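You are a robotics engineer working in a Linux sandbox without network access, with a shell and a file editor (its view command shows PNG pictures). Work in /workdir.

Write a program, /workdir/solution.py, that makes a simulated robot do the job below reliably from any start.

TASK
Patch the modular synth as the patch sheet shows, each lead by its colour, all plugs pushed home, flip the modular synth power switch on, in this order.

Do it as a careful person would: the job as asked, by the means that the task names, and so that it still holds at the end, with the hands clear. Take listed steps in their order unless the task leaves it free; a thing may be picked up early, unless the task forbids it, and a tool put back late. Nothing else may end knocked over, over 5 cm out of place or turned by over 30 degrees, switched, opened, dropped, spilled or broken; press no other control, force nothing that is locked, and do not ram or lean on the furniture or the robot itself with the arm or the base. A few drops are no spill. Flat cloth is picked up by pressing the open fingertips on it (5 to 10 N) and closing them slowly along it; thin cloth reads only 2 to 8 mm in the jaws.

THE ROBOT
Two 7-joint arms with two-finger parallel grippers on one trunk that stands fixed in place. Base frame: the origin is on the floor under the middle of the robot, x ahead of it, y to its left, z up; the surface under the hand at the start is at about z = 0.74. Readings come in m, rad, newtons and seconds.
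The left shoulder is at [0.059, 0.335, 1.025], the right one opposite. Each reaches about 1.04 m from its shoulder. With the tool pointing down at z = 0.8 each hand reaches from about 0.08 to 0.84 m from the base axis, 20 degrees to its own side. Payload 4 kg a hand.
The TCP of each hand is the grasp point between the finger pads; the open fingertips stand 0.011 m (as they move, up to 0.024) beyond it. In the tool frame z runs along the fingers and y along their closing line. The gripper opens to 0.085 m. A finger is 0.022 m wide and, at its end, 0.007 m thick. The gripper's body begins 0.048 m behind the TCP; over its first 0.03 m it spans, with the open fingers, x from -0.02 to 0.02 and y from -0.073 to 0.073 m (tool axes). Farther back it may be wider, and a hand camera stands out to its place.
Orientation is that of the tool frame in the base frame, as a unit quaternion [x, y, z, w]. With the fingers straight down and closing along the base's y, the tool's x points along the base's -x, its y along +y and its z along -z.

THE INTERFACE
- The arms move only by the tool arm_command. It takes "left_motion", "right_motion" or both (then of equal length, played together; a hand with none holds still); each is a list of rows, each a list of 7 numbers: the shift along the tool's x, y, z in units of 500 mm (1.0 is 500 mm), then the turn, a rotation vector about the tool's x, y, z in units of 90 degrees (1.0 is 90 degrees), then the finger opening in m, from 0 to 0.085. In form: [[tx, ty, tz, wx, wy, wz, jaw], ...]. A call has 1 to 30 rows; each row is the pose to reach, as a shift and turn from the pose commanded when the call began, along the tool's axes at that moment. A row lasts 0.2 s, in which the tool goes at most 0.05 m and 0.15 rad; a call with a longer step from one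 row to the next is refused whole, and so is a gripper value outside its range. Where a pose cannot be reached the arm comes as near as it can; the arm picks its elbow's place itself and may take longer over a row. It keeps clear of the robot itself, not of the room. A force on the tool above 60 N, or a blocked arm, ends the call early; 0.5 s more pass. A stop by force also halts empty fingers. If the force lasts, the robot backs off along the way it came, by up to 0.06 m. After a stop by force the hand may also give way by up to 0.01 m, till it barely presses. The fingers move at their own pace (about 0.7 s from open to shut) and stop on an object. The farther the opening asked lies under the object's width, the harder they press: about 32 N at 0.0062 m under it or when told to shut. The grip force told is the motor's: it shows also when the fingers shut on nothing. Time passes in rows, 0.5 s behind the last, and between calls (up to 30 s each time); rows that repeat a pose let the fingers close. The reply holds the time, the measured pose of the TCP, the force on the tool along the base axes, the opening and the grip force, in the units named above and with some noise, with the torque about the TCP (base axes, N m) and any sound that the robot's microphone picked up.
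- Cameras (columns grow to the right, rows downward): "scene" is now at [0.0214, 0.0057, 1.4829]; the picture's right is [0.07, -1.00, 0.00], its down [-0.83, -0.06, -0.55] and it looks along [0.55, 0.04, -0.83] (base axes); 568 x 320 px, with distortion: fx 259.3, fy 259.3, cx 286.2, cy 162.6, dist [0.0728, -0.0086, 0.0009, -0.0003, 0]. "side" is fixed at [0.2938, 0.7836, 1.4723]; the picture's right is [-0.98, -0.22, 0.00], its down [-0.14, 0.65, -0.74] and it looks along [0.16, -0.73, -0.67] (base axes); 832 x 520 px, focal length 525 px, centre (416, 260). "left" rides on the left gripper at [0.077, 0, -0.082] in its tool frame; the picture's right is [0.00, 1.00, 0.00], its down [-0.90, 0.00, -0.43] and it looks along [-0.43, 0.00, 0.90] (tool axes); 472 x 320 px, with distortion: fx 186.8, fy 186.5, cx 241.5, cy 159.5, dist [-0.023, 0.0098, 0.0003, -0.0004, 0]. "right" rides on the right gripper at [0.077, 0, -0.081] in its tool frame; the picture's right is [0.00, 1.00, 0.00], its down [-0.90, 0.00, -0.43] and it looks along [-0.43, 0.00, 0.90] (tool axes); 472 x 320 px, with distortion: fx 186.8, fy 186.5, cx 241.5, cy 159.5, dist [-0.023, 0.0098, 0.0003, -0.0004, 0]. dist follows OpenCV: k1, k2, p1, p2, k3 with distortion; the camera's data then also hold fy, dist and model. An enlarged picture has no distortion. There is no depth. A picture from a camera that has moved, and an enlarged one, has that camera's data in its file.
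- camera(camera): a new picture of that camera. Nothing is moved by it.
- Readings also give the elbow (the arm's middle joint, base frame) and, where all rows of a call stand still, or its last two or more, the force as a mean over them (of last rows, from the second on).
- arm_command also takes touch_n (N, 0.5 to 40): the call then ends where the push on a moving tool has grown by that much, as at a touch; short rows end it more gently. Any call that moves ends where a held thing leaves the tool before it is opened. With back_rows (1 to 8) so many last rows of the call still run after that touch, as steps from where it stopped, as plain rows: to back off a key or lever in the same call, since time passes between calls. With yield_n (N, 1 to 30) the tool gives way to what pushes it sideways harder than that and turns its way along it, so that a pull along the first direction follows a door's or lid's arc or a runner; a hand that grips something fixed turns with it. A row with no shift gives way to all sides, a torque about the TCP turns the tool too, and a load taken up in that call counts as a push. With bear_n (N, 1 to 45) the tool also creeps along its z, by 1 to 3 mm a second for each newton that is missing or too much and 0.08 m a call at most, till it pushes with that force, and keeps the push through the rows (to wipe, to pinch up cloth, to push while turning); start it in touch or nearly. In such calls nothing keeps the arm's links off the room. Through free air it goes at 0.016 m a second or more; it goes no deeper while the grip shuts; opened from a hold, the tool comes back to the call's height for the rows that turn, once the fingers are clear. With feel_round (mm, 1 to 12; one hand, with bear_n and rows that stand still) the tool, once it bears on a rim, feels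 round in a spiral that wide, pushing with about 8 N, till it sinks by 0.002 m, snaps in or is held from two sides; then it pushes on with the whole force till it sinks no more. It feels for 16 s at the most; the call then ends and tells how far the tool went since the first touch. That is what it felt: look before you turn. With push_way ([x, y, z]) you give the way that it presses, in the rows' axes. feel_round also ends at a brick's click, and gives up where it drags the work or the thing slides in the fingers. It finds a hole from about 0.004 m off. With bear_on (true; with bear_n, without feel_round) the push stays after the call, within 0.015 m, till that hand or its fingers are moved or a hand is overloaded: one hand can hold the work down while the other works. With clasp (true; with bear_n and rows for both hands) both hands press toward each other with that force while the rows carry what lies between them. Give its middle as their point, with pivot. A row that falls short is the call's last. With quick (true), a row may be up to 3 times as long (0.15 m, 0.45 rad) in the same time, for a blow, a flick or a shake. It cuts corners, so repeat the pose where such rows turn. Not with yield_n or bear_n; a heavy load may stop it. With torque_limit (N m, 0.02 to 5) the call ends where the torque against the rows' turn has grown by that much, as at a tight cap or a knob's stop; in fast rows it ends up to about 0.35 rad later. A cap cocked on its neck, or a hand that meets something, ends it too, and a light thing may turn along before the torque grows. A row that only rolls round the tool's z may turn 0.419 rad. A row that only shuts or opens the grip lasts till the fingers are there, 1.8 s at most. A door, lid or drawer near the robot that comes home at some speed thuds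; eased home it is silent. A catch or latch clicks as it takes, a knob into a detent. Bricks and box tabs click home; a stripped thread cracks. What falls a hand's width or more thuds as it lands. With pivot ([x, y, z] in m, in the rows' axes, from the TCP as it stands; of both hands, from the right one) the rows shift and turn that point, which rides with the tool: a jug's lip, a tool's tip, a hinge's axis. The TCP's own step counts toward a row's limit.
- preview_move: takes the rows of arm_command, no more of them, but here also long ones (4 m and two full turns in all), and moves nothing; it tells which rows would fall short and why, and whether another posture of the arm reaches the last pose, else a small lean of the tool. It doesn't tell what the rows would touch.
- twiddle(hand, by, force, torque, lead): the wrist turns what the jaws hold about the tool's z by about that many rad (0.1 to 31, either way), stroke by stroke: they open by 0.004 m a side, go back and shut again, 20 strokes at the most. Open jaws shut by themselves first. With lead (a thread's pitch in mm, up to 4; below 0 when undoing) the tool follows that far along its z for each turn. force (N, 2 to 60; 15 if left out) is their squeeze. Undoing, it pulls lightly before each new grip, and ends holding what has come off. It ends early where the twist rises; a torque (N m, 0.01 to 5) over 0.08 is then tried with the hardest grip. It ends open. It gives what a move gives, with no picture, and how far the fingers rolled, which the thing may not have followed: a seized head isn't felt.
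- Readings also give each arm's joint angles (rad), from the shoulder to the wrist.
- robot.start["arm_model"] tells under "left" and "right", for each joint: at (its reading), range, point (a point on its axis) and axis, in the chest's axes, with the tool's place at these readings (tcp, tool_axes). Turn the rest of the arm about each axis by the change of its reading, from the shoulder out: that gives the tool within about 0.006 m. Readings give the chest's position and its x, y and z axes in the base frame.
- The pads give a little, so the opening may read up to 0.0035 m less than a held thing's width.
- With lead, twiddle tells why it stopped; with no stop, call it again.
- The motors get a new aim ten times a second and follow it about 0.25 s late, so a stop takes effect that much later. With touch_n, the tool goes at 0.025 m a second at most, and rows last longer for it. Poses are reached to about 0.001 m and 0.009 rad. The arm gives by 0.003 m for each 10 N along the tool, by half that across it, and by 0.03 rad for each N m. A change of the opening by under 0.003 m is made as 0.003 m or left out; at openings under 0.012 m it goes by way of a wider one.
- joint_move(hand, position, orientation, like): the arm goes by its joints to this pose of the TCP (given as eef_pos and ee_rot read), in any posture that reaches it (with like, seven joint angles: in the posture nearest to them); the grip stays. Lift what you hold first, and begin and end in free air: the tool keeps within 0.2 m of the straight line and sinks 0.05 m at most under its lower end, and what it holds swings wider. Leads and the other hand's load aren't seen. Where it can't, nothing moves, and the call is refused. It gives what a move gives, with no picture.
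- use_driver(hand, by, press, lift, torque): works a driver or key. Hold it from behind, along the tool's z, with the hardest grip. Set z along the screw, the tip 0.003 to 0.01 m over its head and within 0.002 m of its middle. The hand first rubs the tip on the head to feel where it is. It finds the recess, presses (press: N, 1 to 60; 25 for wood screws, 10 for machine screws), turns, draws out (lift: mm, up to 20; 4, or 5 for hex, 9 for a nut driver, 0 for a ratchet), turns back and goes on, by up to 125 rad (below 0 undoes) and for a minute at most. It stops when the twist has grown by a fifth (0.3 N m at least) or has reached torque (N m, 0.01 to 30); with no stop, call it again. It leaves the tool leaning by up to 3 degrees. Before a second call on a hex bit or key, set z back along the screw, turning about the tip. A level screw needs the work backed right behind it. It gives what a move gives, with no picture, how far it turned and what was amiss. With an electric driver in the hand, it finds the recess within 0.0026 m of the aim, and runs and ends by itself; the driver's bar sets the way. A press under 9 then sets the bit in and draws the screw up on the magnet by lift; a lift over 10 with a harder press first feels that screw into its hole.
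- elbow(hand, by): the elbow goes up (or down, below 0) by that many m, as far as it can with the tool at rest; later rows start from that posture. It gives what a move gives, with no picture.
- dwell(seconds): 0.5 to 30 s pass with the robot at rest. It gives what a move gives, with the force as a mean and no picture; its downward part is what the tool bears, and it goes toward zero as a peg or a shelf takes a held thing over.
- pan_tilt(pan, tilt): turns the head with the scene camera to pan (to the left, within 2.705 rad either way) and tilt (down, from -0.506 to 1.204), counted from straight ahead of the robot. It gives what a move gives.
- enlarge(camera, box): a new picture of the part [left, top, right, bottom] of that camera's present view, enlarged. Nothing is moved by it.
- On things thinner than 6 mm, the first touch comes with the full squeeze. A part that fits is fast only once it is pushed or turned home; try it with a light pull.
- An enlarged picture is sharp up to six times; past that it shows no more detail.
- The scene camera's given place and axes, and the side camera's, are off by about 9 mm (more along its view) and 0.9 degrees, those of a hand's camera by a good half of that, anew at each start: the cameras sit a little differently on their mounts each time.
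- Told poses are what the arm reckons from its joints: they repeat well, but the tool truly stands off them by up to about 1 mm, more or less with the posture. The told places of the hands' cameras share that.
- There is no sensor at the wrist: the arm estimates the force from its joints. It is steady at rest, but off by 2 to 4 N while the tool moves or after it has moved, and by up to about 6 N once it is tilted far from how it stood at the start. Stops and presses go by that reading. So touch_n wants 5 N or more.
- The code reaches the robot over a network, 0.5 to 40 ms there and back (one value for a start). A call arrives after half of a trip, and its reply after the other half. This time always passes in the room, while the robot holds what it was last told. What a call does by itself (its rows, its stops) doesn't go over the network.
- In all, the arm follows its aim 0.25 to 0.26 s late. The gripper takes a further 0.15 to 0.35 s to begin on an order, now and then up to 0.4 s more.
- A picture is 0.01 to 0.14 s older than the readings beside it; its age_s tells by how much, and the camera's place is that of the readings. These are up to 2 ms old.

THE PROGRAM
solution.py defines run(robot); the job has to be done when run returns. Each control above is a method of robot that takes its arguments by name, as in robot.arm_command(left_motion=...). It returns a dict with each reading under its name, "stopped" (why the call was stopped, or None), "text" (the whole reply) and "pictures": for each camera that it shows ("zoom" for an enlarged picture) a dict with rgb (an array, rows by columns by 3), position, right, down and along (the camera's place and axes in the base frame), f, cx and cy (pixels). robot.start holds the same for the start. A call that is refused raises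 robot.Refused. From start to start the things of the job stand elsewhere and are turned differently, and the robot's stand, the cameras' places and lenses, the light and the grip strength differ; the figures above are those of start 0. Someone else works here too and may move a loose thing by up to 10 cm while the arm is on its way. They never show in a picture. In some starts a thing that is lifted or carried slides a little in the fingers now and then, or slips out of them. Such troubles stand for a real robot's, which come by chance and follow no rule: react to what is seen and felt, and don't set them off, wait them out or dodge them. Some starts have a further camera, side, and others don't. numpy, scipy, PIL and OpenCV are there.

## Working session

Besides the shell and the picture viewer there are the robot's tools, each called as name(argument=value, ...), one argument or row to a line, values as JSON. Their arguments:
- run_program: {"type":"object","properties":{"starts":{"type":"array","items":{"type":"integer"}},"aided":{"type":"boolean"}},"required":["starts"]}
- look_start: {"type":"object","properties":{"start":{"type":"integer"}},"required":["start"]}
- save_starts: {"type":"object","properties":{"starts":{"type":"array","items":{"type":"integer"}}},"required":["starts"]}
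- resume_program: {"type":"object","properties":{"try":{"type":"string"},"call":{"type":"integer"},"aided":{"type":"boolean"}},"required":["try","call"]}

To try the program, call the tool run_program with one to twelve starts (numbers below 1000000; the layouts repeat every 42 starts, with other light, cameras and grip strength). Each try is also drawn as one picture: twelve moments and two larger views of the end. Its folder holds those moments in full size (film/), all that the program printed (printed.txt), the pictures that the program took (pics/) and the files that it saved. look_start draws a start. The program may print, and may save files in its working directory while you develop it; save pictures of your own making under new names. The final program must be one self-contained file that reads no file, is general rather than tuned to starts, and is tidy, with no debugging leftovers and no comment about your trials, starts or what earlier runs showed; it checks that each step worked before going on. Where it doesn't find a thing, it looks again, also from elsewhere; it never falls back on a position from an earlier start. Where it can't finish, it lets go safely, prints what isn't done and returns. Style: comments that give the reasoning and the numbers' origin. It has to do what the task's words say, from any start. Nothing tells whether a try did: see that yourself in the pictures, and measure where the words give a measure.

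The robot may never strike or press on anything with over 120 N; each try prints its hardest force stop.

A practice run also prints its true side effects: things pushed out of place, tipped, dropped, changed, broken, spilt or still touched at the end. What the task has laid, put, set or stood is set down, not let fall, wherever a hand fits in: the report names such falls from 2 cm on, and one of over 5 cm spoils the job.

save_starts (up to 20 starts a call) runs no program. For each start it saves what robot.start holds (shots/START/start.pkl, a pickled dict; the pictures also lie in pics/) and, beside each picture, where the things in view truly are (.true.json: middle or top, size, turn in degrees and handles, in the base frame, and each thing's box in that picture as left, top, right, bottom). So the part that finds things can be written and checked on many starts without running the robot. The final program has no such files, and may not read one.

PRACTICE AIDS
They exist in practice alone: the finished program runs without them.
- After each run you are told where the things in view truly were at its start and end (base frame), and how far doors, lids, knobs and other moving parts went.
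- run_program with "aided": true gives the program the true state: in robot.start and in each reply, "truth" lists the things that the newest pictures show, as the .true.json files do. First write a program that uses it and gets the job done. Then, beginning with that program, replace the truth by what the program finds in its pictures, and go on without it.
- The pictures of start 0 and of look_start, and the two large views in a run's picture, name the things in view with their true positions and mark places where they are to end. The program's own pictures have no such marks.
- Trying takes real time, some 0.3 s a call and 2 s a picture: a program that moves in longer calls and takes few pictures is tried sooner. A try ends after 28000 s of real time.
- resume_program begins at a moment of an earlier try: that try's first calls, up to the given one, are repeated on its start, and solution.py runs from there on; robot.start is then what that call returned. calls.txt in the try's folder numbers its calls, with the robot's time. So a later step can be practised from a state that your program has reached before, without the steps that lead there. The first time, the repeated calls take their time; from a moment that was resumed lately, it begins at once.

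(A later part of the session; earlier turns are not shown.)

```bash
cd /workdir; ls; wc -l src/*.py; cat build.sh; cat src/85_snag.py
```

```text
__pycache__
base.py
build.sh
cal.pkl
cam.py
cases.py
cases023.pkl
cp.py
cq.py
dev.py
ed.py
ends.py
fake.py
lk.py
mont.py
mt.py
n0.py
pics
pk.py
resume.sh
runs
sg.py
shots
show.py
sm.py
solution.py
sp.py
src
src_v1
src_v2
src_v3
src_v4
src_v5
src_v6
src_v7
st2.py
start0
stats.pkl
t1.py
t10.py
t11.py
t12.py
t13.py
t14.py
t15.py
t15b.py
t16.py
t17.py
t18.py
t19.py
t2.py
t20.py
t21.py
t22.py
t3.py
t30.py
t31.py
t32.py
t33.py
t34.py
t35.py
t36.py
t37.py
t38.py
t39.py
t4.py
t40.py
t41.py
t42.py
t43.py
t44.py
t45.py
t46.py
t47.py
t48.py
t49.py
t5.py
t50.py
t51.py
t52.py
t53.py
t54.py
t55.py
t56.py
t57.py
t6.py
t60.py
t61.py
t62.py
t63.py
t64.py
t65.py
t66.py
t67.py
t68.py
t69.py
t7.py
t70.py
t71.py
t72.py
t73.py
t74.py
t75.py
t76.py
t77.py
t78.py
t79.py
t8.py
t80.py
t81.py
t9.py
td.py
tt.py
v
x1.py
x10.py
x11.py
x12.py
x13.py
x14.py
x15.py
x16.py
x17.py
x18.py
x19.py
x2.py
x20.py
x5.npy
x6.py
x7.py
x8.py
x9.py
x_job.py
x_test.py
xcommon.py
xx.py
    54 src/00_head.py
    56 src/05_dev.py
    57 src/10_math.py
    79 src/20_kin.py
   163 src/30_room.py
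   214 src/40_hand.py
   216 src/50_view.py
    75 src/55_sheet.py
   211 src/60_plug.py
    65 src/70_eyes.py
   131 src/72_survey.py
    66 src/75_grips.py
   155 src/78_sight.py
   466 src/80_lead.py
   404 src/85_snag.py
   191 src/90_job.py
  2603 total
#!/bin/sh
# build.sh [extra files]: concatenates src/ (and extras) into solution.py
cd /workdir && cat src/[0-9]*.py "$@" > solution.py && python -m py_compile solution.py
# ---------------------------------------------------------------- a lead under the sheet's stand

CLAMP = 0.045           # how far out from the stand's corner a hand has good room beside the one that stops the stand
LAID = 0.135            # as far out as a plug's rear is laid, since the table may end a hand's length from the stand
MOST_PULL = 34          # N across the fingers; at some 36 N a wrist gives way
LEANING_GRIPS = ((90, False), (90, True), (115, False), (115, True), (140, False), (140, True))


class Snag:
    """The sheet's stand may be set down on a lead, which is then pinched in the seam between its board and its base
    plate with 10 to 30 N of friction, while the stand itself slides at 2 N and would be tipped over by lifting the lead.
    Pulled by one end, the cable only runs through as through an eyelet. So both strands are laid out past the corner
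    and clamped together, and the bight is drawn along the seam and out, while the other hand stops the board's edge.
    Spots are counted from that corner, at a lying cable's height: out along the seam, to the front, and up."""

    def __init__(self, job):
        self.job, self.room = job, job.room
        self.lead, self.depth = None, 0.0       # the cable crosses the seam so far inside the corner
        self.found_at = self.room.sheet
        for self.puller in job.hands.values():
            self.stopper = self.puller.other
            self.colours = self.entering(self.emerging(job.patch))
            if self.colours and not self.grazes(self.colours):
                break
            self.colours = []

    @property
    def axes(self):
        along, _, face = self.room.sheet[1]
        return np.array([-self.puller.side * along, unit(face * [1, 1, 0]), UP])

    def place(self, spots):
        return self.room.sheet[0] + (np.asarray(spots) + [SHEET[0] / 2, 0, -0.003]) @ self.axes

    def local(self, points):
        return (points - self.place([0, 0, 0])) @ self.axes.T

    def tail(self, plug):
        """The cable it takes from the crossing to a plug; it leaves the plug straight for a finger's width."""
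        return norm(plug.at(-BODY - 2 * PAD) - self.place([-self.depth, 0, 0])) + 2 * PAD

    def bearing(self, plug):
        """A plug's angle round the crossing, from the way out towards the front."""
        out, front, _ = self.local(plug.at(-BODY / 2))
        return np.arctan2(front, out + self.depth)

    # -- seeing it

    def strip(self, colours, out, front):
        """Each colour's mask on the table over these ranges, by rows along the longer one."""
        spots = np.stack(np.broadcast_arrays(np.arange(*out, 0.001)[:, None], np.arange(*front, 0.001), 0), -1)
        spots = self.place(spots if len(spots) < spots.shape[1] else spots.transpose(1, 0, 2))
        view = self.job.eyes.zoom("scene", spots.reshape(-1, 3))
        return {colour: view.sample(spots, view.masks[colour]) for colour in colours}

    def emerging(self, colours):
        """Those of the colours that come out from behind the corner."""
        strips = self.strip(colours, (0.012, 0.022), (-0.1, 0.004))
        log("emerging", {c: round(float(m.max(1).mean()), 2) for c, m in strips.items()})
        return [colour for colour, mask in strips.items() if mask.max(1).mean() > 0.6]

    def entering(self, colours):
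        """Those that go in under the board's front. A thin cable's blurred edges pass for the neighbouring
        colour too; its plugs will settle that."""
        strips = self.strip(colours, (-0.2, 0.005), (0.002, 0.007)) if colours else {}
        strips = {colour: mask for colour, mask in strips.items() if mask.max(1).mean() > 0.6}
        if strips:
            # Further out, a strand that arches up may seem to touch the board as well.
            mask = np.max(list(strips.values()), 0)[:, ::-1]
            runs, share = ndimage.label(mask.max(0) > 0.7 * mask.max())[0], mask.mean(0)
            innermost = runs[(share > 0.7 * share.max()) & (runs > 0)].max(initial=1)
            self.depth = max(0.001 * (runs == innermost).argmax() - 0.005, 0.005)
            log("crossing", list(strips), self.depth)
        return list(strips)

    def grazes(self, colours):
        """Whether the cable is seen to run by the corner in one piece."""
        mask = np.max(list(self.strip(colours, (-0.08, 0.02), (-0.05, 0.08)).values()), 0)
        pieces = ndimage.label(ndimage.binary_opening(mask > 0.5, np.ones((2, 2))))[0]
        return bool(set(pieces[0]) & set(pieces[-1]) - {0})

    def still_caught(self):
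        return self.entering(self.colours) or self.emerging(self.colours)

    def plugs(self):
        """The outer plug, which lies further back, and the inner one. Near the board they may show only to the hand's camera."""
        hand, found = self.puller, {colour: [] for colour in self.colours}
        for camera, near in itertools.product(("scene", hand.name), self.place([(0.08, -0.02, 0), (-0.14, 0.04, 0)])):
            if camera != "scene":
                hand.fly_to([self.job.eyes.facing(hand, near, attitude(-hand.side * np.radians(turn), np.radians(tilt)), 0.3)
                             for turn in (20, 0, 40) for tilt in (45, 60, 30)])
            for colour, plugs in found.items():
                for _, _, plug in Sight(self.job, colour).on_table(camera, [self.room.panel.local(near)[:2]]):
                    if len(plugs) < 2 and all(norm(plug.foot - other.foot) > 0.01 for other in plugs):
                        plugs.append(plug)
                plugs.sort(key=self.bearing)
                if len(plugs) == 2 and (len(found) == 1 or self.local(plugs[0].foot)[1] < 0):
                    self.colours, self.lead = [colour], Lead(self.job, colour, self.job.patch[colour])
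                    return plugs
        raise Trouble("a plug of the lead under the stand is not to be seen")

    def lines_across(self, plugs):
        """Lines across both strands, short of their plugs, as (skew, the way out at right angles to it, ends)."""
        (out, front, _), along, lines = self.axes, np.arange(-0.12, 0.12, 0.001), []
        view = self.job.eyes.zoom("scene", lattice(self.place([0.06, 0, 0]), (0.12, 0.08, 0), 0.02))
        for skew, x in itertools.product((0, 0.25, 0.5, 0.65, 0.8), np.r_[CLAMP - 0.01, CLAMP - 0.005, CLAMP:0.11:0.01]):
            away, middle = np.cos(skew) * out + np.sin(skew) * front, self.place([x, 0, 0])
            line = middle + along[:, None] * (np.cos(skew) * front - np.sin(skew) * out)
            cable = ndimage.binary_opening(view.sample(line[None], view.masks[self.colours[0]])[0] > 0.5, [1, 1, 1])
            if (ndimage.label(cable)[1] > 1 or cable.sum() > 7) and min((plug.at(-BODY) - middle) @ away for plug in plugs) > 0.011:
                lines.append((skew, away, line[cable][[0, -1]]))
        return lines

    # -- planning

    def at_edge(self, hand, turns):
        """Options (cost, poses) for shut fingers to reach 20 mm past the board's edge, turned outwards by so many degrees. They come round
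        it high and wide, where there is room, and end low: there they stand near the line of the pull and the stand does not swing round."""
        (out, front, _), up, options = self.axes, self.room.sheet[1][1], []
        for (rank, turn), tilt in itertools.product(enumerate(turns), (45, 55, 35, 65)):
            axes = attitude(np.arctan2(front[1], front[0]) + self.puller.side * np.radians(turn), -np.radians(tilt))
            pose = Pose(self.place([0.015, 0, 0]) + 0.036 * up - (fingertip(0) - 0.02) * axes[:, 2], axes)
            wide = shifted(pose, 0.02 * up + 0.012 * out)
            near = shifted(wide, -0.04 * axes[:, 2])
            poses = [shifted(near, 0.05 * (front - out) + 0.04 * UP), near, wide, shifted(pose, 0.02 * up), pose]
            planned = hand.plan(poses[:3], alone_from=0, skip="sheet")
            if planned and len(hand.chain.postures(pose)):
                options.append((2.5 * rank + 0.3 * planned[0], poses))
        return options

    def stops(self):
        """Turned outwards the stopper reaches further, but the edge may ramp off its fingers."""
        return self.at_edge(self.stopper, (0, 15, 30, 45))

    def beside(self, stops, pose):
        """Those of the stops that leave room for the puller's hand at the pose; the tighter, the dearer."""
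        middles, radii = hand_outline(pose.p[None], pose.R[None], 2 * PLUG_RADIUS)
        rooms = [apart(*hand_outline(np.array([p.p for p in poses]), np.array([p.R for p in poses]), 0), middles[0], radii).min()
                 for _, poses in stops]
        return [(cost + 300 * max(0, 0.015 - room), poses) for (cost, poses), room in zip(stops, rooms) if room > 0]

    def grips(self, hand, plug, to_haul):
        """From the body the pads slide off at 24 N; shut on the sleeve behind it, they bear on its shoulder."""
        on_body = [(cost + 8 * to_haul, *rest) for cost, *rest in self.lead.holds(hand, plug, True, PICK_GRIPS[:2] + LEANING_GRIPS)]
        return on_body + (self.lead.holds(hand, plug, True, bare=BODY + 0.003) if to_haul else [])

    def round_crossing(self, bearing, length, roll, rise=0.0):
        """(plug, the fingers' way at it) for a plug just over the table, or risen, that points away from the crossing
        at that bearing, with so much cable. With roll the tool leans towards the robot."""
        out, front, _ = self.axes
        way, rise = np.cos(bearing) * out + np.sin(bearing) * front, rise * abs(np.sin(bearing))
        root = self.place([-self.depth, 0, 0.006 + 0.012 * roll]) + (length - 2 * PAD) * (np.cos(rise) * way + np.sin(rise) * UP)
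        ahead = -np.cos(roll) * UP - np.sin(roll) * front
        axis = unit(way - ahead * (way @ ahead))
        return Plug(root + (2 * PAD + BODY) * axis, axis), ahead

    def swings(self, plug, end, rises=(0.3,)):
        """Options (cost, course) to take the plug round the crossing to the bearing end, over the synth if that is in the way.
        The cable keeps 8 mm of slack, so as not to drag the stand."""
        length, options = self.tail(plug) - 0.008, []
        spots = np.linspace((self.bearing(plug), length), (end, min(length, self.depth + LAID)), 5)[1:]
        for roll, rise in itertools.product((0, 0.3, 0.55), rises):
            course = [self.round_crossing(*spot, roll, rise) for spot in spots]
            bodies = np.array([on_way.at(np.linspace(-BODY, PIN, FINGER_BALLS)[:, None]) for on_way, _ in course])
            options.append((2 * roll + rise + 300 * max(0, 0.008 - self.room.clearance(bodies, PLUG_RADIUS).min()), course))
        return options

    # -- doing it

    def take_along(self, hand, options, lightly=False):
        """Do the best of the options (cost, poses to the plug, Hold, four poses with it, and the haul's end, which is
        only planned for). Tells whether there was one. Taken lightly, a cable alongside stays under the fingertips."""
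        planned = hand.best_plan([(cost, come + [shifted(come[1], 0.012 * UP)] + poses, hold) for cost, come, hold, poses in options
                                  if len(hand.chain.postures(poses[-1]))], alone_from=0, skip="sheet")
        if planned:
            _, postures, (_, poses, hold) = planned
            log("take", hand.name, planned[0], *hold[2:], poses[-1].R[:, 2])
            self.lead.take(postures[0], hold, EMPTY, lightly)
            hand.nudge(0.012 * UP)
            for pose in poses[3:7]:
                hand.slide(pose, step=0.012)
        return bool(planned)

    def leave(self, hand):
        hand.held = None
        hand.grip(JAW_NARROW + 0.008)
        hand.nudge(-0.02 * hand.aim.R[:, 2], step=0.01)
        self.job.withdraw(hand)

    def haul(self, hand, way, far):
        """So far, in steps of 12 mm; near the most that a wrist bears, in small ones that let the cable creep. Then take the load off.
        Once the other hand bears nothing, the cable is free or the stand has got away: two more steps will do."""
        hands, pull, most, idle = (hand, hand.other), 0, 0, 0
        places, forces = np.array([each.pose.p for each in hands]), np.array([each.force for each in hands])
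        for _ in range(60):
            moved = hand.nudge(np.clip(0.002 * (MOST_PULL - pull), 0, 0.012) * way, step=0.004, rest=2 if pull < MOST_PULL - 6 else 8)
            travel = [1, -1] @ ([each.pose.p for each in hands] - places) @ way
            pull, borne = ([each.force for each in hands] - forces) @ way * [-1, 1]
            most = max(most, borne)
            idle += borne < 1.5 and (most > 7 or travel > 0.05)
            log("pull", travel, round(pull, 1), hand.gap, hand.other.force @ self.axes.T)
            if travel > far or idle > 2 or not moved:
                break
        self.job.eyes.zoom("scene", lattice(self.place([0, 0, 0]), (0.1, 0.25, 0.02), 0.02))  #DEV
        self.job.eyes.look(hand.other.name)  #DEV
        self.job.survey.zoom_on_sheet("scene", self.room.sheet)  #DEV
        hand.nudge(-0.0015 * max(pull, 0) * way)        # the two arms give 1.5 mm a newton

    def while_at_edge(self, hand, options, step, *arguments):
        planned = hand.best_plan([(cost, poses[:3], poses) for cost, poses in options], 1, alone_from=1, skip="sheet")
        if not planned:
            raise Trouble("the stand's edge cannot be reached")
        poses = planned[2][2]
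        log("stop", hand.name, planned[2][0], poses[-1].R[:, 2] @ self.axes.T)
        hand.fly(planned[1][0])
        hand.grip(0)
        for pose in poses[1:]:
            hand.slide(pose, step=0.012)
        checkpoint(self.job, "stopped")  #DEV
        try:
            step(*arguments)
        finally:
            moved = hand.aim.p - poses[-1].p
            for pose in poses[-2::-1]:
                hand.slide(shifted(pose, moved), step=0.015)
            self.job.withdraw(hand)
            self.job.park(hand)

    def haul_out(self, far):
        """The puller hauls along the seam, a little backwards to stay clear of it, while the other hand stops the board."""
        self.job.survey.follow_sheet()
        stops = self.beside(self.stops(), self.puller.pose)
        self.while_at_edge(self.stopper, stops, self.haul, self.puller, unit([1, -0.04, 0]) @ self.axes, far)

    def push_corner(self, by):
        """Inwards and to the front, the reverse of how a haul shifts it. The fingers begin 8 mm off the edge."""
        hand = self.puller
        log("shove", by @ self.axes.T)
        self.while_at_edge(hand, self.at_edge(hand, (-30, -15, -45, 0)), lambda: hand.nudge(by - 0.008 * self.axes[0], touch_n=15))

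    def lay(self, plug, front):
        """Out past the corner, with its rear so far to the front; a strand that has little to spare is drawn taut."""
        hand, length, options = self.puller, min(self.tail(plug), self.depth + LAID), []
        bearing = np.arcsin(np.clip(front / length, -0.6, 0.6))
        taut = 0.016 * (length < self.depth + CLAMP + 0.03) * np.array([np.cos(bearing), np.sin(bearing), 0]) @ self.axes
        for (cost, come, hold), (more, course) in itertools.product(self.grips(hand, plug, False), self.swings(plug, bearing, (0.3, 0.8, 1.2))):
            poses = [pose_for(on_way, hold.grip, ahead) for on_way, ahead in course]
            options.append((cost + more, come, hold, poses + [shifted(poses[-1], taut)]))
        crowding = self.lead.sight.crowding(self.job.eyes.zoom("scene", plug.surroundings(0.05)), plug)
        log("crowding", crowding)
        if not self.take_along(hand, options, crowding > 0.14):
            raise Trouble("the lead under the stand cannot be reached")
        hand.nudge(taut, step=0.008)
        self.leave(hand)

    def lengthen_outer(self, plug, by):
        hand, stops, options = self.puller, self.stops(), []
        for (cost, come, hold), (more, course) in itertools.product(self.grips(hand, plug, True), self.swings(plug, -0.08)):
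            poses = [pose_for(on_way, hold.grip, ahead) for on_way, ahead in course]
            more += min((stop[0] for stop in self.beside(stops, poses[-1])), default=np.inf)
            if more < np.inf:
                options.append((cost + more, come, hold, poses + [shifted(poses[-1], (by + 0.03) * self.axes[0])]))
        if not self.take_along(hand, options):
            return self.lay(plug, 0.035)    # pointing more to the front, it can be taken with the tool leaning away from the stopper
        self.haul_out(by + 0.015)       # the slack and the stop's play come first
        self.leave(hand)

    def while_pinching(self, step, *arguments):
        """The puller takes the board by its edge, 20 mm deep."""
        self.job.survey.follow_sheet()
        hand, (_, up, face), options = self.puller, self.room.sheet[1], []
        for skew, tilt, side in itertools.product((0, 0.07, 0.14, 0.21, 0.3), np.radians((35, 20, 50)), (1, -1)):
            # Askew the arm reaches further, and the stand turns a little in the fingers.
            ahead = -np.cos(tilt) * self.axes[0] - np.sin(tilt) * up
            axes = rotation(hand.side * skew * UP) @ frame(ahead, side * np.cross(face, ahead))
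            pose = Pose(self.place([-0.02, 0, 0]) + 0.045 * up - fingertip(0) * axes[:, 2], axes)
            options.append((len(options) / 2, [shifted(pose, -0.07 * axes[:, 2]), shifted(pose, -0.04 * axes[:, 2])], pose))
        planned = hand.best_plan(options, skip="sheet")
        if not planned:
            raise Trouble("the stand cannot be held")
        hand.fly(planned[1][0])
        hand.grip(0.036)
        hand.slide(planned[2][2], step=0.015)
        hand.grip(0)
        log("pinch", hand.gap, hand.force, hand.aim.R[:, 2])
        try:
            if hand.gap > EMPTY:
                step(*arguments)
        finally:
            hand.grip(0.036)
            hand.nudge(-0.07 * hand.aim.R[:, 2])

    def lengthen_inner(self, plug, by):
        """The hands trade parts: one holds the stand, the other draws cable through to the front."""
        hand, options = self.stopper, []
        for (cost, come, hold), angle in itertools.product(self.grips(hand, plug, True), np.radians((135, 150))):
            course = [self.round_crossing(angle, self.tail(plug) + more, 0.3, 0.1) for more in (-0.008,) * 4 + (by + 0.02,)]
            options.append((cost + 4 * angle, come, hold, [pose_for(on_way, hold.grip, ahead) for on_way, ahead in course]))
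        if not self.take_along(hand, options):
            raise Trouble("the lead under the stand cannot be reached")
        way = unit(hand.held.to_room(hand.pose).axis * [1, 1, 0])
        self.while_pinching(self.haul, hand, way, by + 0.008)
        self.leave(hand)

    def put_back(self):
        """Slide the stand to where it was found."""
        (foot, axes), (old_foot, old_axes), hand = self.room.sheet, self.found_at, self.puller
        turn = rotation(np.arcsin(np.cross(axes[0], old_axes[0])[2]) * UP)
        hand.slide(Pose([*old_foot[:2], foot[2]] + turn @ (hand.aim.p - foot), turn @ hand.aim.R), step=0.005, touch_n=15)

    def draw_out(self, plugs):
        """The tool leans outwards, away from the stopper; where it cannot reach so, also towards the robot.
        Tells whether the strands lay so that it could be tried."""
        hand, (out, front, _), stops, options = self.puller, self.axes, self.stops(), []
        for (skew, away, ends), lean, side in itertools.product(self.lines_across(plugs), (0.9, 0.7, 1.05), (1, -1)):
            spare = (JAW_WIDE - norm(ends[1] - ends[0])) / 2
            # A strand that arches over the table seems to lie further back than it does.
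            middle = ends.mean(0) + np.clip(spare - 0.005, 0, 0.005) * unit(ends[1] - ends[0]) - 0.002 * UP
            axes = frame(-np.cos(lean) * UP - np.sin(lean) * away, side * UP)
            pose = Pose(middle - axes @ [-side * PAD, 0, fingertip(JAW_WIDE)], axes)       # by the fingertips' lowest edge
            onto_seam = -(0.004 + self.local(middle)[1]) * front
            cost = min((stop[0] for stop in self.beside(stops, shifted(pose, onto_seam))), default=np.inf)
            if spare > 0.004 and cost < np.inf:
                poses = [shifted(pose, 0.08 * UP), shifted(pose, 0.008 * UP), shifted(pose, 0.008 * UP + onto_seam + (self.depth + 0.06) * out)]
                options.append((cost + 6 * skew + 300 * max(0, 0.015 - spare), poses, pose, onto_seam))
        hand.grip(JAW_WIDE)
        planned = hand.best_plan([option for option in options if len(hand.chain.postures(option[1][-1]))], skip="sheet")
        if not planned:
            return False
        _, postures, (_, poses, pose, onto_seam) = planned
        log("clamp", planned[0], self.local(pose.p), pose.R[:, 2])
        hand.fly(postures[0], other_idle=True)
        hand.slide(poses[1])
        self.job.eyes.look(hand.name)  #DEV
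        hand.slide(shifted(pose, -0.008 * UP), touch_n=6)
        hand.nudge(0.0012 * UP)
        for narrower in np.r_[JAW_WIDE - 0.012:0.018:-0.012, 0]:     # back off as the closing fingertips come forward
            hand.nudge((fingertip(hand.jaw) - fingertip(narrower)) * pose.R[:, 2], jaw=narrower, rest=2)
        log("both", hand.gap, hand.force)
        self.job.eyes.look(hand.name)  #DEV
        if hand.gap < EMPTY:
            raise Trouble("the fingers missed the strands")
        hand.nudge(0.001 * UP + onto_seam, step=0.008)
        start = hand.aim
        self.haul_out(self.depth + 0.09)
        self.job.survey.follow_sheet()
        # Back from the table's end, and once it is free, clear of the stand.
        self.colours = self.still_caught()
        aside = np.zeros(3) if self.colours else 0.045 * front + 0.012 * UP
        hand.nudge(aside, step=0.01)
        hand.slide(shifted(start, aside * [1, 1, 0]), step=0.012)
        self.leave(hand)
        return True

    def step(self):
        outer, inner = self.plugs()
        log("plugs", self.colours, self.local(outer.at(-BODY)), self.local(inner.at(-BODY)), self.depth, self.tail(outer), self.tail(inner))
        (outer_out, outer_front, _), (inner_out, inner_front, _) = (self.local(plug.at(-BODY)) for plug in (outer, inner))
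        enough = min(self.depth + CLAMP + 0.035, CABLE / 2)     # for a strand to be clamped short of its plug
        spare = min(CABLE - enough - 0.01, self.depth + LAID + 0.02) - self.tail(outer)
        beside_outer, beside_inner = max(outer_front + 0.025, 0.01), min(inner_front - 0.025, -0.01)
        if self.bearing(inner) > np.radians(70) and self.tail(inner) < enough - 0.01:
            self.lengthen_inner(inner, enough + 0.01 - self.tail(inner))
        elif self.bearing(inner) > np.radians(45):
            self.lay(inner, beside_outer)       # so it crosses the seam squarely, and runs through at half the force
        elif spare > 0.025:
            self.lengthen_outer(outer, spare)
        elif not self.draw_out((outer, inner)):
            inner_amiss = inner_front - beside_outer + 2 * max(0, CLAMP + 0.015 - inner_out)
            outer_amiss = beside_inner - outer_front + 2 * max(0, CLAMP + 0.015 - outer_out)
            self.lay(*((inner, beside_outer) if inner_amiss > outer_amiss - 0.005 else (outer, beside_inner)))

    def attempt(self, step, *arguments):
        self.room.berth = 0
        if not self.job.attempt(step, *arguments):
            for hand in self.job.hands.values():
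                hand.held = None
            self.job.collect_hands()
        self.job.clear_hands()
        self.room.berth = SHEET_BERTH
        self.job.survey.follow_sheet()

    def free(self):
        """Each step goes by where the plugs are seen to lie; up to six do it. Where the corner is too far off for the stopper to
        stand square to it, it is brought nearer, mostly by turning the stand, and as far as there is room behind the synth."""
        if not self.colours:
            return
        corner = self.place([0, 0, 0])
        if min((cost for cost, _ in self.stops()), default=np.inf) > 2:
            corner = self.place([-0.04, np.clip(self.room.panel.local(corner)[1] - 0.2, 0, 0.055), 0])
        for _ in range(9):
            way = corner - self.place([0, 0, 0])
            if norm(way) > 0.03 and way @ self.axes[0] < -0.4 * norm(way):
                self.attempt(self.push_corner, way)
            self.colours = self.still_caught()
            if not self.colours:
                break
            checkpoint(self.job, "snag")  #DEV
            self.attempt(self.step)
        self.colours = self.still_caught()
        if norm(self.room.sheet[0] - self.found_at[0]) > 0.04:      # it may end 50 mm from its place
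            self.attempt(self.while_pinching, self.put_back)
```

```bash
cd /workdir; cat src/00_head.py src/05_dev.py src/10_math.py src/20_kin.py src/30_room.py
```

```text
"""Patch the modular synth as its patch sheet shows, then switch it on."""

import copy
import itertools
from collections import Counter, namedtuple
from functools import cached_property

import cv2
import numpy as np
from scipy import ndimage
from scipy.optimize import least_squares, linear_sum_assignment
from scipy.spatial.distance import cdist
from scipy.spatial.transform import Rotation

TABLE_Z = 0.74          # as given; replaced by the panel's measured height less PANEL_HEIGHT
JOINT_MARGIN = 0.08     # rad kept from every joint's end
TRIES = 6               # troubles borne with one lead before it is given up

# The synth's make, in m, in panel axes: u to the right, v away from the player, w up,
# from the middle of the third module's face plate.
PITCH = 0.058                       # from module to module
ROWS = (0.012, -0.023, -0.058)      # v of the three jacks of a module
PLATE = (0.02875, 0.0835)           # half sides of a face plate; plates 0, 2 and 4 are white
PANEL_HEIGHT = 0.062                # over the table
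CASE = [((-0.166, -0.089, -0.07), (0.268, 0.089, 0.0)),     # the box and its two wooden cheeks
        ((-0.166, -0.092, -0.07), (-0.151, 0.092, 0.005)), ((0.253, -0.092, -0.07), (0.268, 0.092, 0.005))]
KNOB_V, KNOB_HEIGHT, KNOB_RADIUS = 0.054, 0.022, 0.011
ROCKER, LAMP = (0.222, -0.031), (0.222, 0.02)

# The patch sheet: about A3, leaning back on its stand. Its drawing has the panel's 6 x 3 jacks on a regular grid,
# given here in shares of its width (from the left) and height (from below).
SHEET = (0.42, 0.30)
SHEET_FOOT = 0.005      # its lower edge over the table
SHEET_BERTH = 0.012     # kept from it, as its place is known less well than the panel's
SHEET_LEAN = np.radians(30)
SHEET_COLUMNS = 0.107 + 0.1562 * np.arange(6)
SHEET_ROWS = 0.702 - 0.14 * np.arange(3)

# A plug, measured from its foot, where the pin leaves the eight-sided body.
PIN, BODY, RELIEF = 0.014, 0.03, 0.008
PIN_RADIUS, PLUG_RADIUS = 0.00175, 0.0056
CABLE = 0.29

# Tints (see View.tints) of the colours that leads come in, and of what lies behind them.
COLOURS = {"red": (0.74, 0.36), "orange": (0.44, 0.83), "yellow": (0.12, 0.8), "green": (-0.47, 0.08),
           "blue": (-0.29, -0.66), "purple": (0.31, -0.46), "pink": (0.49, 0.0)}
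BACKDROPS = {"wood": (0.21, 0.42), "dim room": (0.03, -0.36)}
WARMER = np.array([0.38, 0.92])     # the way a tint shifts from the room's bluish light to the lamp's


class Trouble(Exception):
    """A step did not work out; the caller may try another way."""


import pickle, base64, zlib
LOG = [0, 0, 0]
N_LEADS = 7
STATE = None
PINS = []
def log(*things):
  with open("log.txt", "a") as f:
    with np.printoptions(precision=4, suppress=True, linewidth=200):
        print(f"[{LOG[0]:.0f}s c{LOG[2]} f{LOG[1]}]", *[round(float(t), 4) if isinstance(t, (float, np.floating)) else t for t in things], file=f)
def shot(views, plug):
    LOG[1] += 1
    ims = []
    for v in views:
        im = v.rgb[..., ::-1].copy()
        for p in v.project(np.vstack([plug_rims(v, plug)[0], plug.at(PIN)])):
            cv2.circle(im, tuple(np.clip(np.round(p * 16), -9e4, 9e4).astype(int).tolist()), 14, (255, 255, 255), -1, cv2.LINE_AA, 4)
        ims.append(im)
    cv2.imwrite(f"fit{LOG[1]:03d}.jpg", np.hstack(ims))
class Counted:
    def __init__(s, robot):
        s.r, s.Refused, s.start = robot, robot.Refused, dict(robot.start)
        if STATE:
            s.state = pickle.loads(zlib.decompress(base64.b64decode(STATE)))
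            LOG[2] = s.state["call"]
            s.start = dict({**s.state["reading"], **robot.start}, pictures={
                k: dict(v, rgb=np.zeros((v["size"][1], v["size"][0], 3), np.uint8)) for k, v in s.state["lenses"].items()})
    def __getattr__(s, name):
        def f(**k):
            out = getattr(s.r, name)(**k)
            LOG[2] += 1
            return out
        return f
def checkpoint(job, name):
    L = {}
    for k in job.eyes.lenses:
        v = job.eyes.lens(k)
        L[k] = dict(position=v.told.p, right=v.told.R[:, 0], down=v.told.R[:, 1], along=v.told.R[:, 2], f=v.f[0], fy=v.f[1],
                    cx=v.middle[0] + .5, cy=v.middle[1] + .5, dist=v.dist, size=v.size)
    st = dict(call=LOG[2], lenses=L, reading={k: v for k, v in job.reading.items() if k not in ("pictures", "truth")},
              mounts=job.eyes.mounts, whites=job.eyes.whites, panel=(job.room.panel.origin, job.room.panel.yaw), sheet=job.room.sheet,
              plugged=job.room.plugged, patch=job.patch, home=job.home,
              hands={n: (tuple(h.aim), h.jaw, h.held and tuple(h.held)) for n, h in job.hands.items()})
    pickle.dump(st, open(f"state{LOG[2]:04d}_{name}.pkl", "wb"))
def restore(job):
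    if not STATE:
        return False
    st = job.robot.state
    job.eyes.mounts, job.eyes.whites, job.patch = st["mounts"], st["whites"], st["patch"]
    job.room.panel, job.room.sheet, job.room.plugged = Panel(*st["panel"]), st["sheet"], st["plugged"]
    job.home = st.get("home", set(st["plugged"]))
    for n, (aim, jaw, held) in st["hands"].items():
        h = job.hands[n]
        h.aim, h.jaw, h.held = Pose(*aim), jaw, held and Plug(*held)
    return True


# ---------------------------------------------------------------- geometry

UP = np.array([0.0, 0.0, 1.0])
Pose = namedtuple("Pose", "p R")


def norm(v):
    return np.linalg.norm(v, axis=-1)


def unit(v):
    v = np.asarray(v, float)
    return v / np.maximum(norm(v), 1e-12)[..., None]


def wrapped(angle):
    return (angle + np.pi) % (2 * np.pi) - np.pi


def rotation(vector):
    return Rotation.from_rotvec(np.array(vector, float)).as_matrix()


def turn_of(matrix):
    return Rotation.from_matrix(matrix).as_rotvec()


def orthonormal(matrix):
    return Rotation.from_matrix(matrix).as_matrix()


def level(heading):
    return np.array([np.cos(heading), np.sin(heading), 0.0])


def frame(z, x):
    """Axes with the given z and an x as near to the given one as can be."""
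    z = unit(z)
    x = unit(x - z * (z @ x))
    return np.stack([x, np.cross(z, x), z], 1)


def attitude(heading, tilt):
    """Tool axes with the camera behind the fingers as seen along the heading, and the fingers
    swung from straight down towards the heading by tilt (above 0 the camera is the low side)."""
    ahead = level(heading)
    return frame(np.sin(tilt) * ahead - np.cos(tilt) * UP, -np.cos(tilt) * ahead - np.sin(tilt) * UP)


def shifted(pose, by):
    return Pose(pose.p + by, pose.R)


def between(a, b, share):
    return Pose(a.p + share * (b.p - a.p), a.R @ rotation(share * turn_of(a.R.T @ b.R)))


# ---------------------------------------------------------------- kinematics

def turns(axis, angles):
    """Rotation matrices about one unit axis, for an array of angles."""
    k = np.cross(np.eye(3), axis)
    a = np.asarray(angles)[..., None, None]
    return np.eye(3) + np.sin(a) * k + (1 - np.cos(a)) * (k @ k)


def zyz(m):
    """Both sets of z-y-z Euler angles of the matrices m."""
    a = np.arctan2(m[:, 1, 2], m[:, 0, 2])
    b = np.arccos(np.clip(m[:, 2, 2], -1, 1))
    c = np.arctan2(m[:, 2, 1], -m[:, 2, 0])
    return np.stack([a, b, c], 1), np.stack([a + np.pi, -b, c + np.pi], 1)


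class Chain:
    """One arm's kinematics, from robot.start["arm_model"]."""

    def __init__(self, model, chest, chest_axes):
        self.at = np.array(model["at"])
        self.low, self.high = np.array(model["range"]).T
        self.points = chest + np.array(model["point"]) @ chest_axes
        self.axes = unit(np.array(model["axis"]) @ chest_axes)
        self.tcp = chest + np.array(model["tcp"]) @ chest_axes
        self.tool = orthonormal((np.array(model["tool_axes"]) @ chest_axes).T)
        # At all-zero readings the arm points straight up; that gives its lengths and each joint's sense.
        tcp, self.tool0, points, axes = (a[0] for a in self.forward(np.zeros((1, 7))))
        self.sense = np.sign(axes[np.arange(7), [2, 1, 2, 1, 2, 1, 2]])
        self.shoulder = np.array([*points[0, :2], points[1, 2]])
        self.upper, self.fore, self.hand = np.diff([*points[[1, 3, 5], 2], tcp[2]])

    def forward(self, q):
        """TCP, tool axes, joint points and joint axes for each row of q."""
        rot = np.tile(np.eye(3), (len(q), 1, 1))
        shift = np.zeros((len(q), 3))
        points, axes = [], []
        for point, axis, angle in zip(self.points, self.axes, (q - self.at).T):
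            points.append(rot @ point + shift)
            axes.append(rot @ axis)
            rot = rot @ turns(axis, angle)
            shift = points[-1] - rot @ point
        return rot @ self.tcp + shift, rot @ self.tool, np.stack(points, 1), np.stack(axes, 1)

    def margin(self, q):
        return np.minimum(q - self.low, self.high - q).min(-1)

    def postures(self, pose):
        """Joint angles that reach the pose, for elbows swung every 9 degrees and both wrist flips."""
        reach = pose.p - self.hand * pose.R[:, 2] - self.shoulder
        d = norm(reach)
        bend = (d * d - self.upper ** 2 - self.fore ** 2) / (2 * self.upper * self.fore)
        if abs(bend) > 0.99:
            return np.zeros((0, 7))
        bend = np.arccos(bend)
        n = reach / d
        top = unit(UP - n * n[2])
        swing = np.radians(np.arange(-90, 91, 9))[:, None]
        along = (d * d + self.upper ** 2 - self.fore ** 2) / (2 * d)
        elbow = along * n + np.sqrt(self.upper ** 2 - along ** 2) * (np.cos(swing) * top + np.sin(swing) * np.cross(n, top))
        z = unit(elbow)
        y = unit(np.cross(z, reach - elbow))
        upper = np.stack([np.cross(y, z), y, z], -1)
        wrist = (upper @ turns(np.eye(3)[1], bend)).transpose(0, 2, 1) @ pose.R @ self.tool0.T
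        q = np.vstack([np.c_[s, np.full(len(s), bend), w] for s in zyz(upper) for w in zyz(wrist)])
        q = wrapped(q * self.sense)
        q = q[self.margin(q) > -0.05]
        # The links are set off sideways by some 12 mm, which the closed form leaves out: polish by Newton steps.
        for _ in range(4):
            if not len(q):
                return q
            p, rot, points, axes = self.forward(q)
            miss = np.c_[pose.p - p, 0.5 * np.cross(rot, pose.R, axis=-2).sum(-1)]
            jac = np.concatenate([np.cross(axes, p[:, None] - points), axes], -1)
            q = q + (jac @ np.linalg.solve(jac.transpose(0, 2, 1) @ jac + 1e-5 * np.eye(6), miss[..., None]))[..., 0]
        return q[(norm(miss) < 0.002) & (self.margin(q) > JOINT_MARGIN)]


# ---------------------------------------------------------------- obstacles and routes

class Panel:
    """Where the synth's front panel lies."""

    def __init__(self, origin, yaw):
        self.origin, self.yaw = np.array(origin), yaw
        self.axes = np.array([level(yaw - np.pi / 2), level(yaw), UP])

    def place(self, uvw):
        return self.origin + np.asarray(uvw) @ self.axes

    def local(self, points):
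        return (points - self.origin) @ self.axes.T

    def jack(self, jack):
        column, row = jack
        return self.place([(column - 2) * PITCH, ROWS[row], 0.001])


def box_distance(points, low, high):
    out = np.maximum(np.asarray(low) - points, points - np.asarray(high))
    return norm(np.maximum(out, 0)) + np.minimum(out.max(-1), 0)


def post_distance(points, foot, height, radius):
    rel = points - foot
    rel[..., 2] -= np.clip(rel[..., 2], 0, height - radius)
    return norm(rel) - radius


def fingertip(gap):
    """How far the fingertips stand beyond the TCP: they swing on 57.5 mm links, from 11 mm (open) to 24 mm."""
    return np.sqrt(0.0575 ** 2 - (gap / 2 - 0.0057) ** 2) - 0.033


FINGER_BALLS = 10


def hand_balls(gap):
    """The hand's outline as balls (x, y, z, radius) in tool axes; the first FINGER_BALLS are the fingers."""
    h, tip = gap / 2, fingertip(gap)
    paired = [(x, h + 0.007, tip - back, 0.007) for x in (-0.004, 0.004) for back in (0.007, 0.019)]
    paired += [(0, h + 0.006, tip - 0.033, 0.012), (0, h + 0.022, tip - 0.049, 0.013),
               (0, 0.038 + 0.58 * h, -0.045 - 0.4 * h, 0.012), (0, 0.053 + 0.15 * h, -0.066 - 0.5 * h, 0.013),
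               (0, 0.012 + h / 2, -0.045, 0.02), (0, 0.025, -0.08, 0.024), (0.06, 0.026, -0.152, 0.025)]
    single = [(0, 0, -z, 0.041) for z in (0.125, 0.165, 0.21, 0.26)]
    single += [(-0.043, 0, -0.097, 0.022), (0.083, 0, -0.099, 0.021), (0.055, 0, -0.113, 0.012), (0.06, 0, -0.152, 0.025)]
    return np.array([(x, side * y, z, r) for x, y, z, r in paired for side in (1, -1)] + single)


def hand_outline(p, rot, gap):
    balls = hand_balls(gap)
    return p[:, None] + balls[:, :3] @ rot.transpose(0, 2, 1), balls[:, 3]


def arm_outline(chain, q, gap):
    """Middles and radii of balls round hand, forearm and upper arm, for each row of q."""
    p, rot, joints, _ = chain.forward(q)
    middles, radii = hand_outline(p, rot, gap)
    share = np.linspace(0, 1, 7)[:-1, None]
    links = [joints[:, a, None] * (1 - share) + joints[:, b, None] * share for a, b in ((5, 3), (3, 1))]
    return np.concatenate([middles, *links], 1), np.r_[radii, np.full(12, 0.058)]


class Room:
    """What the arms must keep off."""

    def __init__(self):
        self.panel = None
        self.sheet = None       # (middle of the lower edge, axes: along it, up its face, out of its face)
        self.plugged = {}       # jack -> colour
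        self.dangling = None    # the tip of a plug that hangs from a hand
        self.berth = SHEET_BERTH

    @property
    def table(self):
        return TABLE_Z if self.panel is None else self.panel.origin[2] - PANEL_HEIGHT

    def clearance(self, middles, radii, loops=False, skip=None):
        """Least room round each set of balls. Fingers may come down to the table. With loops, the air
        that leads arch or hang through counts too; skip is what is meant to be touched: a jack's plug or the sheet."""
        room = middles[..., 2] - self.table
        room[:, :FINGER_BALLS] += 0.02
        room = np.minimum(room, post_distance(middles, (0, 0, TABLE_Z), 0.85, 0.07))    # the head's mast
        for side in (-1, 1):                                                            # the arms' pedestals
            room[:, :-9] = np.minimum(room[:, :-9], post_distance(middles[:, :-9], (0.06, 0.33 * side, TABLE_Z), 0.35, 0.065))
        if self.panel is not None:
            local = self.panel.local(middles)
            room = np.min([room, *(box_distance(local, *box) for box in CASE)], 0)
            posts = [((c - 2) * PITCH, KNOB_V, KNOB_HEIGHT + 0.004, KNOB_RADIUS) for c in range(6)]
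            posts += [((c - 2) * PITCH, ROWS[r], 0.042, 0.006) for c, r in self.plugged if (c, r) != skip]
            posts += [(ROCKER[0], ROCKER[1] + v, 0.017, 0.011) for v in (-0.009, 0.009)]
            for u, v, height, radius in posts:
                room = np.minimum(room, post_distance(local, (u, v, 0), height, radius))
            if loops and self.plugged:
                room = np.minimum(room, box_distance(local, (-0.15, -0.08, 0), (0.21, 0.12, 0.16)))
        if loops and self.dangling is not None:
            room = np.minimum(room, post_distance(middles, self.dangling, 0.3, 0.012))
        if self.sheet is not None:
            local = (middles - self.sheet[0]) @ self.sheet[1].T
            stand = box_distance(local, (-SHEET[0] / 2, 0, -0.2), (SHEET[0] / 2, SHEET[1], 0))
            room = np.minimum(room, stand + (0.012 if skip == "sheet" else -self.berth))
        return (room - radii).min(-1)


def apart(middles, radii, other_middles, other_radii):
    """Least distance from each set of balls to one other set."""
    gaps = cdist(middles.reshape(-1, 3), other_middles) - other_radii
    return (gaps.min(1).reshape(len(middles), len(radii)) - radii).min(-1)


def strain(chain, q):
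    """What speaks against a posture: joints near their ends, a low elbow, a straight wrist or shoulder."""
    elbow = chain.forward(q)[2][:, 3, 2]
    return (6 * np.maximum(0, 0.3 - chain.margin(q)) + 5 * np.maximum(0, 1.22 - elbow)
            + 3 * np.maximum(0, 0.45 - q[:, 3]) + 2 * np.maximum(0, 0.25 - abs(q[:, 5])) + 2 * np.maximum(0, 0.2 - abs(q[:, 1])))


def steps_through(poses):
    """The poses with others put in, 6 cm or 0.3 rad apart at most, and where the given ones stand in that list."""
    steps, marks = [poses[0]], [0]
    for a, b in zip(poses, poses[1:]):
        n = int(max(norm(b.p - a.p) / 0.06, norm(turn_of(a.R.T @ b.R)) / 0.3)) + 1
        steps += [between(a, b, k / n) for k in range(1, n + 1)]
        marks.append(len(steps) - 1)
    return steps, marks


def thread(chain, steps, free, first, first_cost=None):
    """Cheapest run of postures through the steps that begins with one of first (dynamic programming).
    free(q, k) tells which postures are clear at step k. Gives (cost, postures), or None."""
    cost = np.zeros(len(first)) if first_cost is None else first_cost
    layers, links = [first], []
    for k, pose in enumerate(steps[1:], 1):
        before, q = layers[-1], chain.postures(pose)
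        if not len(q) or not len(before):
            return None
        q = q[free(q, k)]
        travel = norm(q[None] - before[:, None])
        i, j = np.nonzero(travel < 1.8)
        if not len(i):
            return None
        # Two postures follow one another only if the tool stays on its way half way between them.
        half = between(steps[k - 1], pose, 0.5)
        p, rot = chain.forward((before[i] + q[j]) / 2)[:2]
        keep = (norm(p - half.p) < 0.012) & ((rot * half.R).sum((1, 2)) > 2.99)
        total = np.full(travel.shape, np.inf)
        total[i[keep], j[keep]] = (cost[:, None] + 0.3 * travel + 0.3 * travel ** 2)[i[keep], j[keep]]
        alive = np.isfinite(total.min(0))
        if not alive.any():
            return None
        layers.append(q[alive])
        links.append(total.argmin(0)[alive])
        cost = total.min(0)[alive] + strain(chain, q[alive]) * (1.0 if k == len(steps) - 1 else 0.15)
    if not len(cost):
        return None
    index = [int(cost.argmin())]
    for link in links[::-1]:
        index.append(link[index[-1]])
    return cost.min(), np.array([layer[i] for layer, i in zip(layers, index[::-1])])
```

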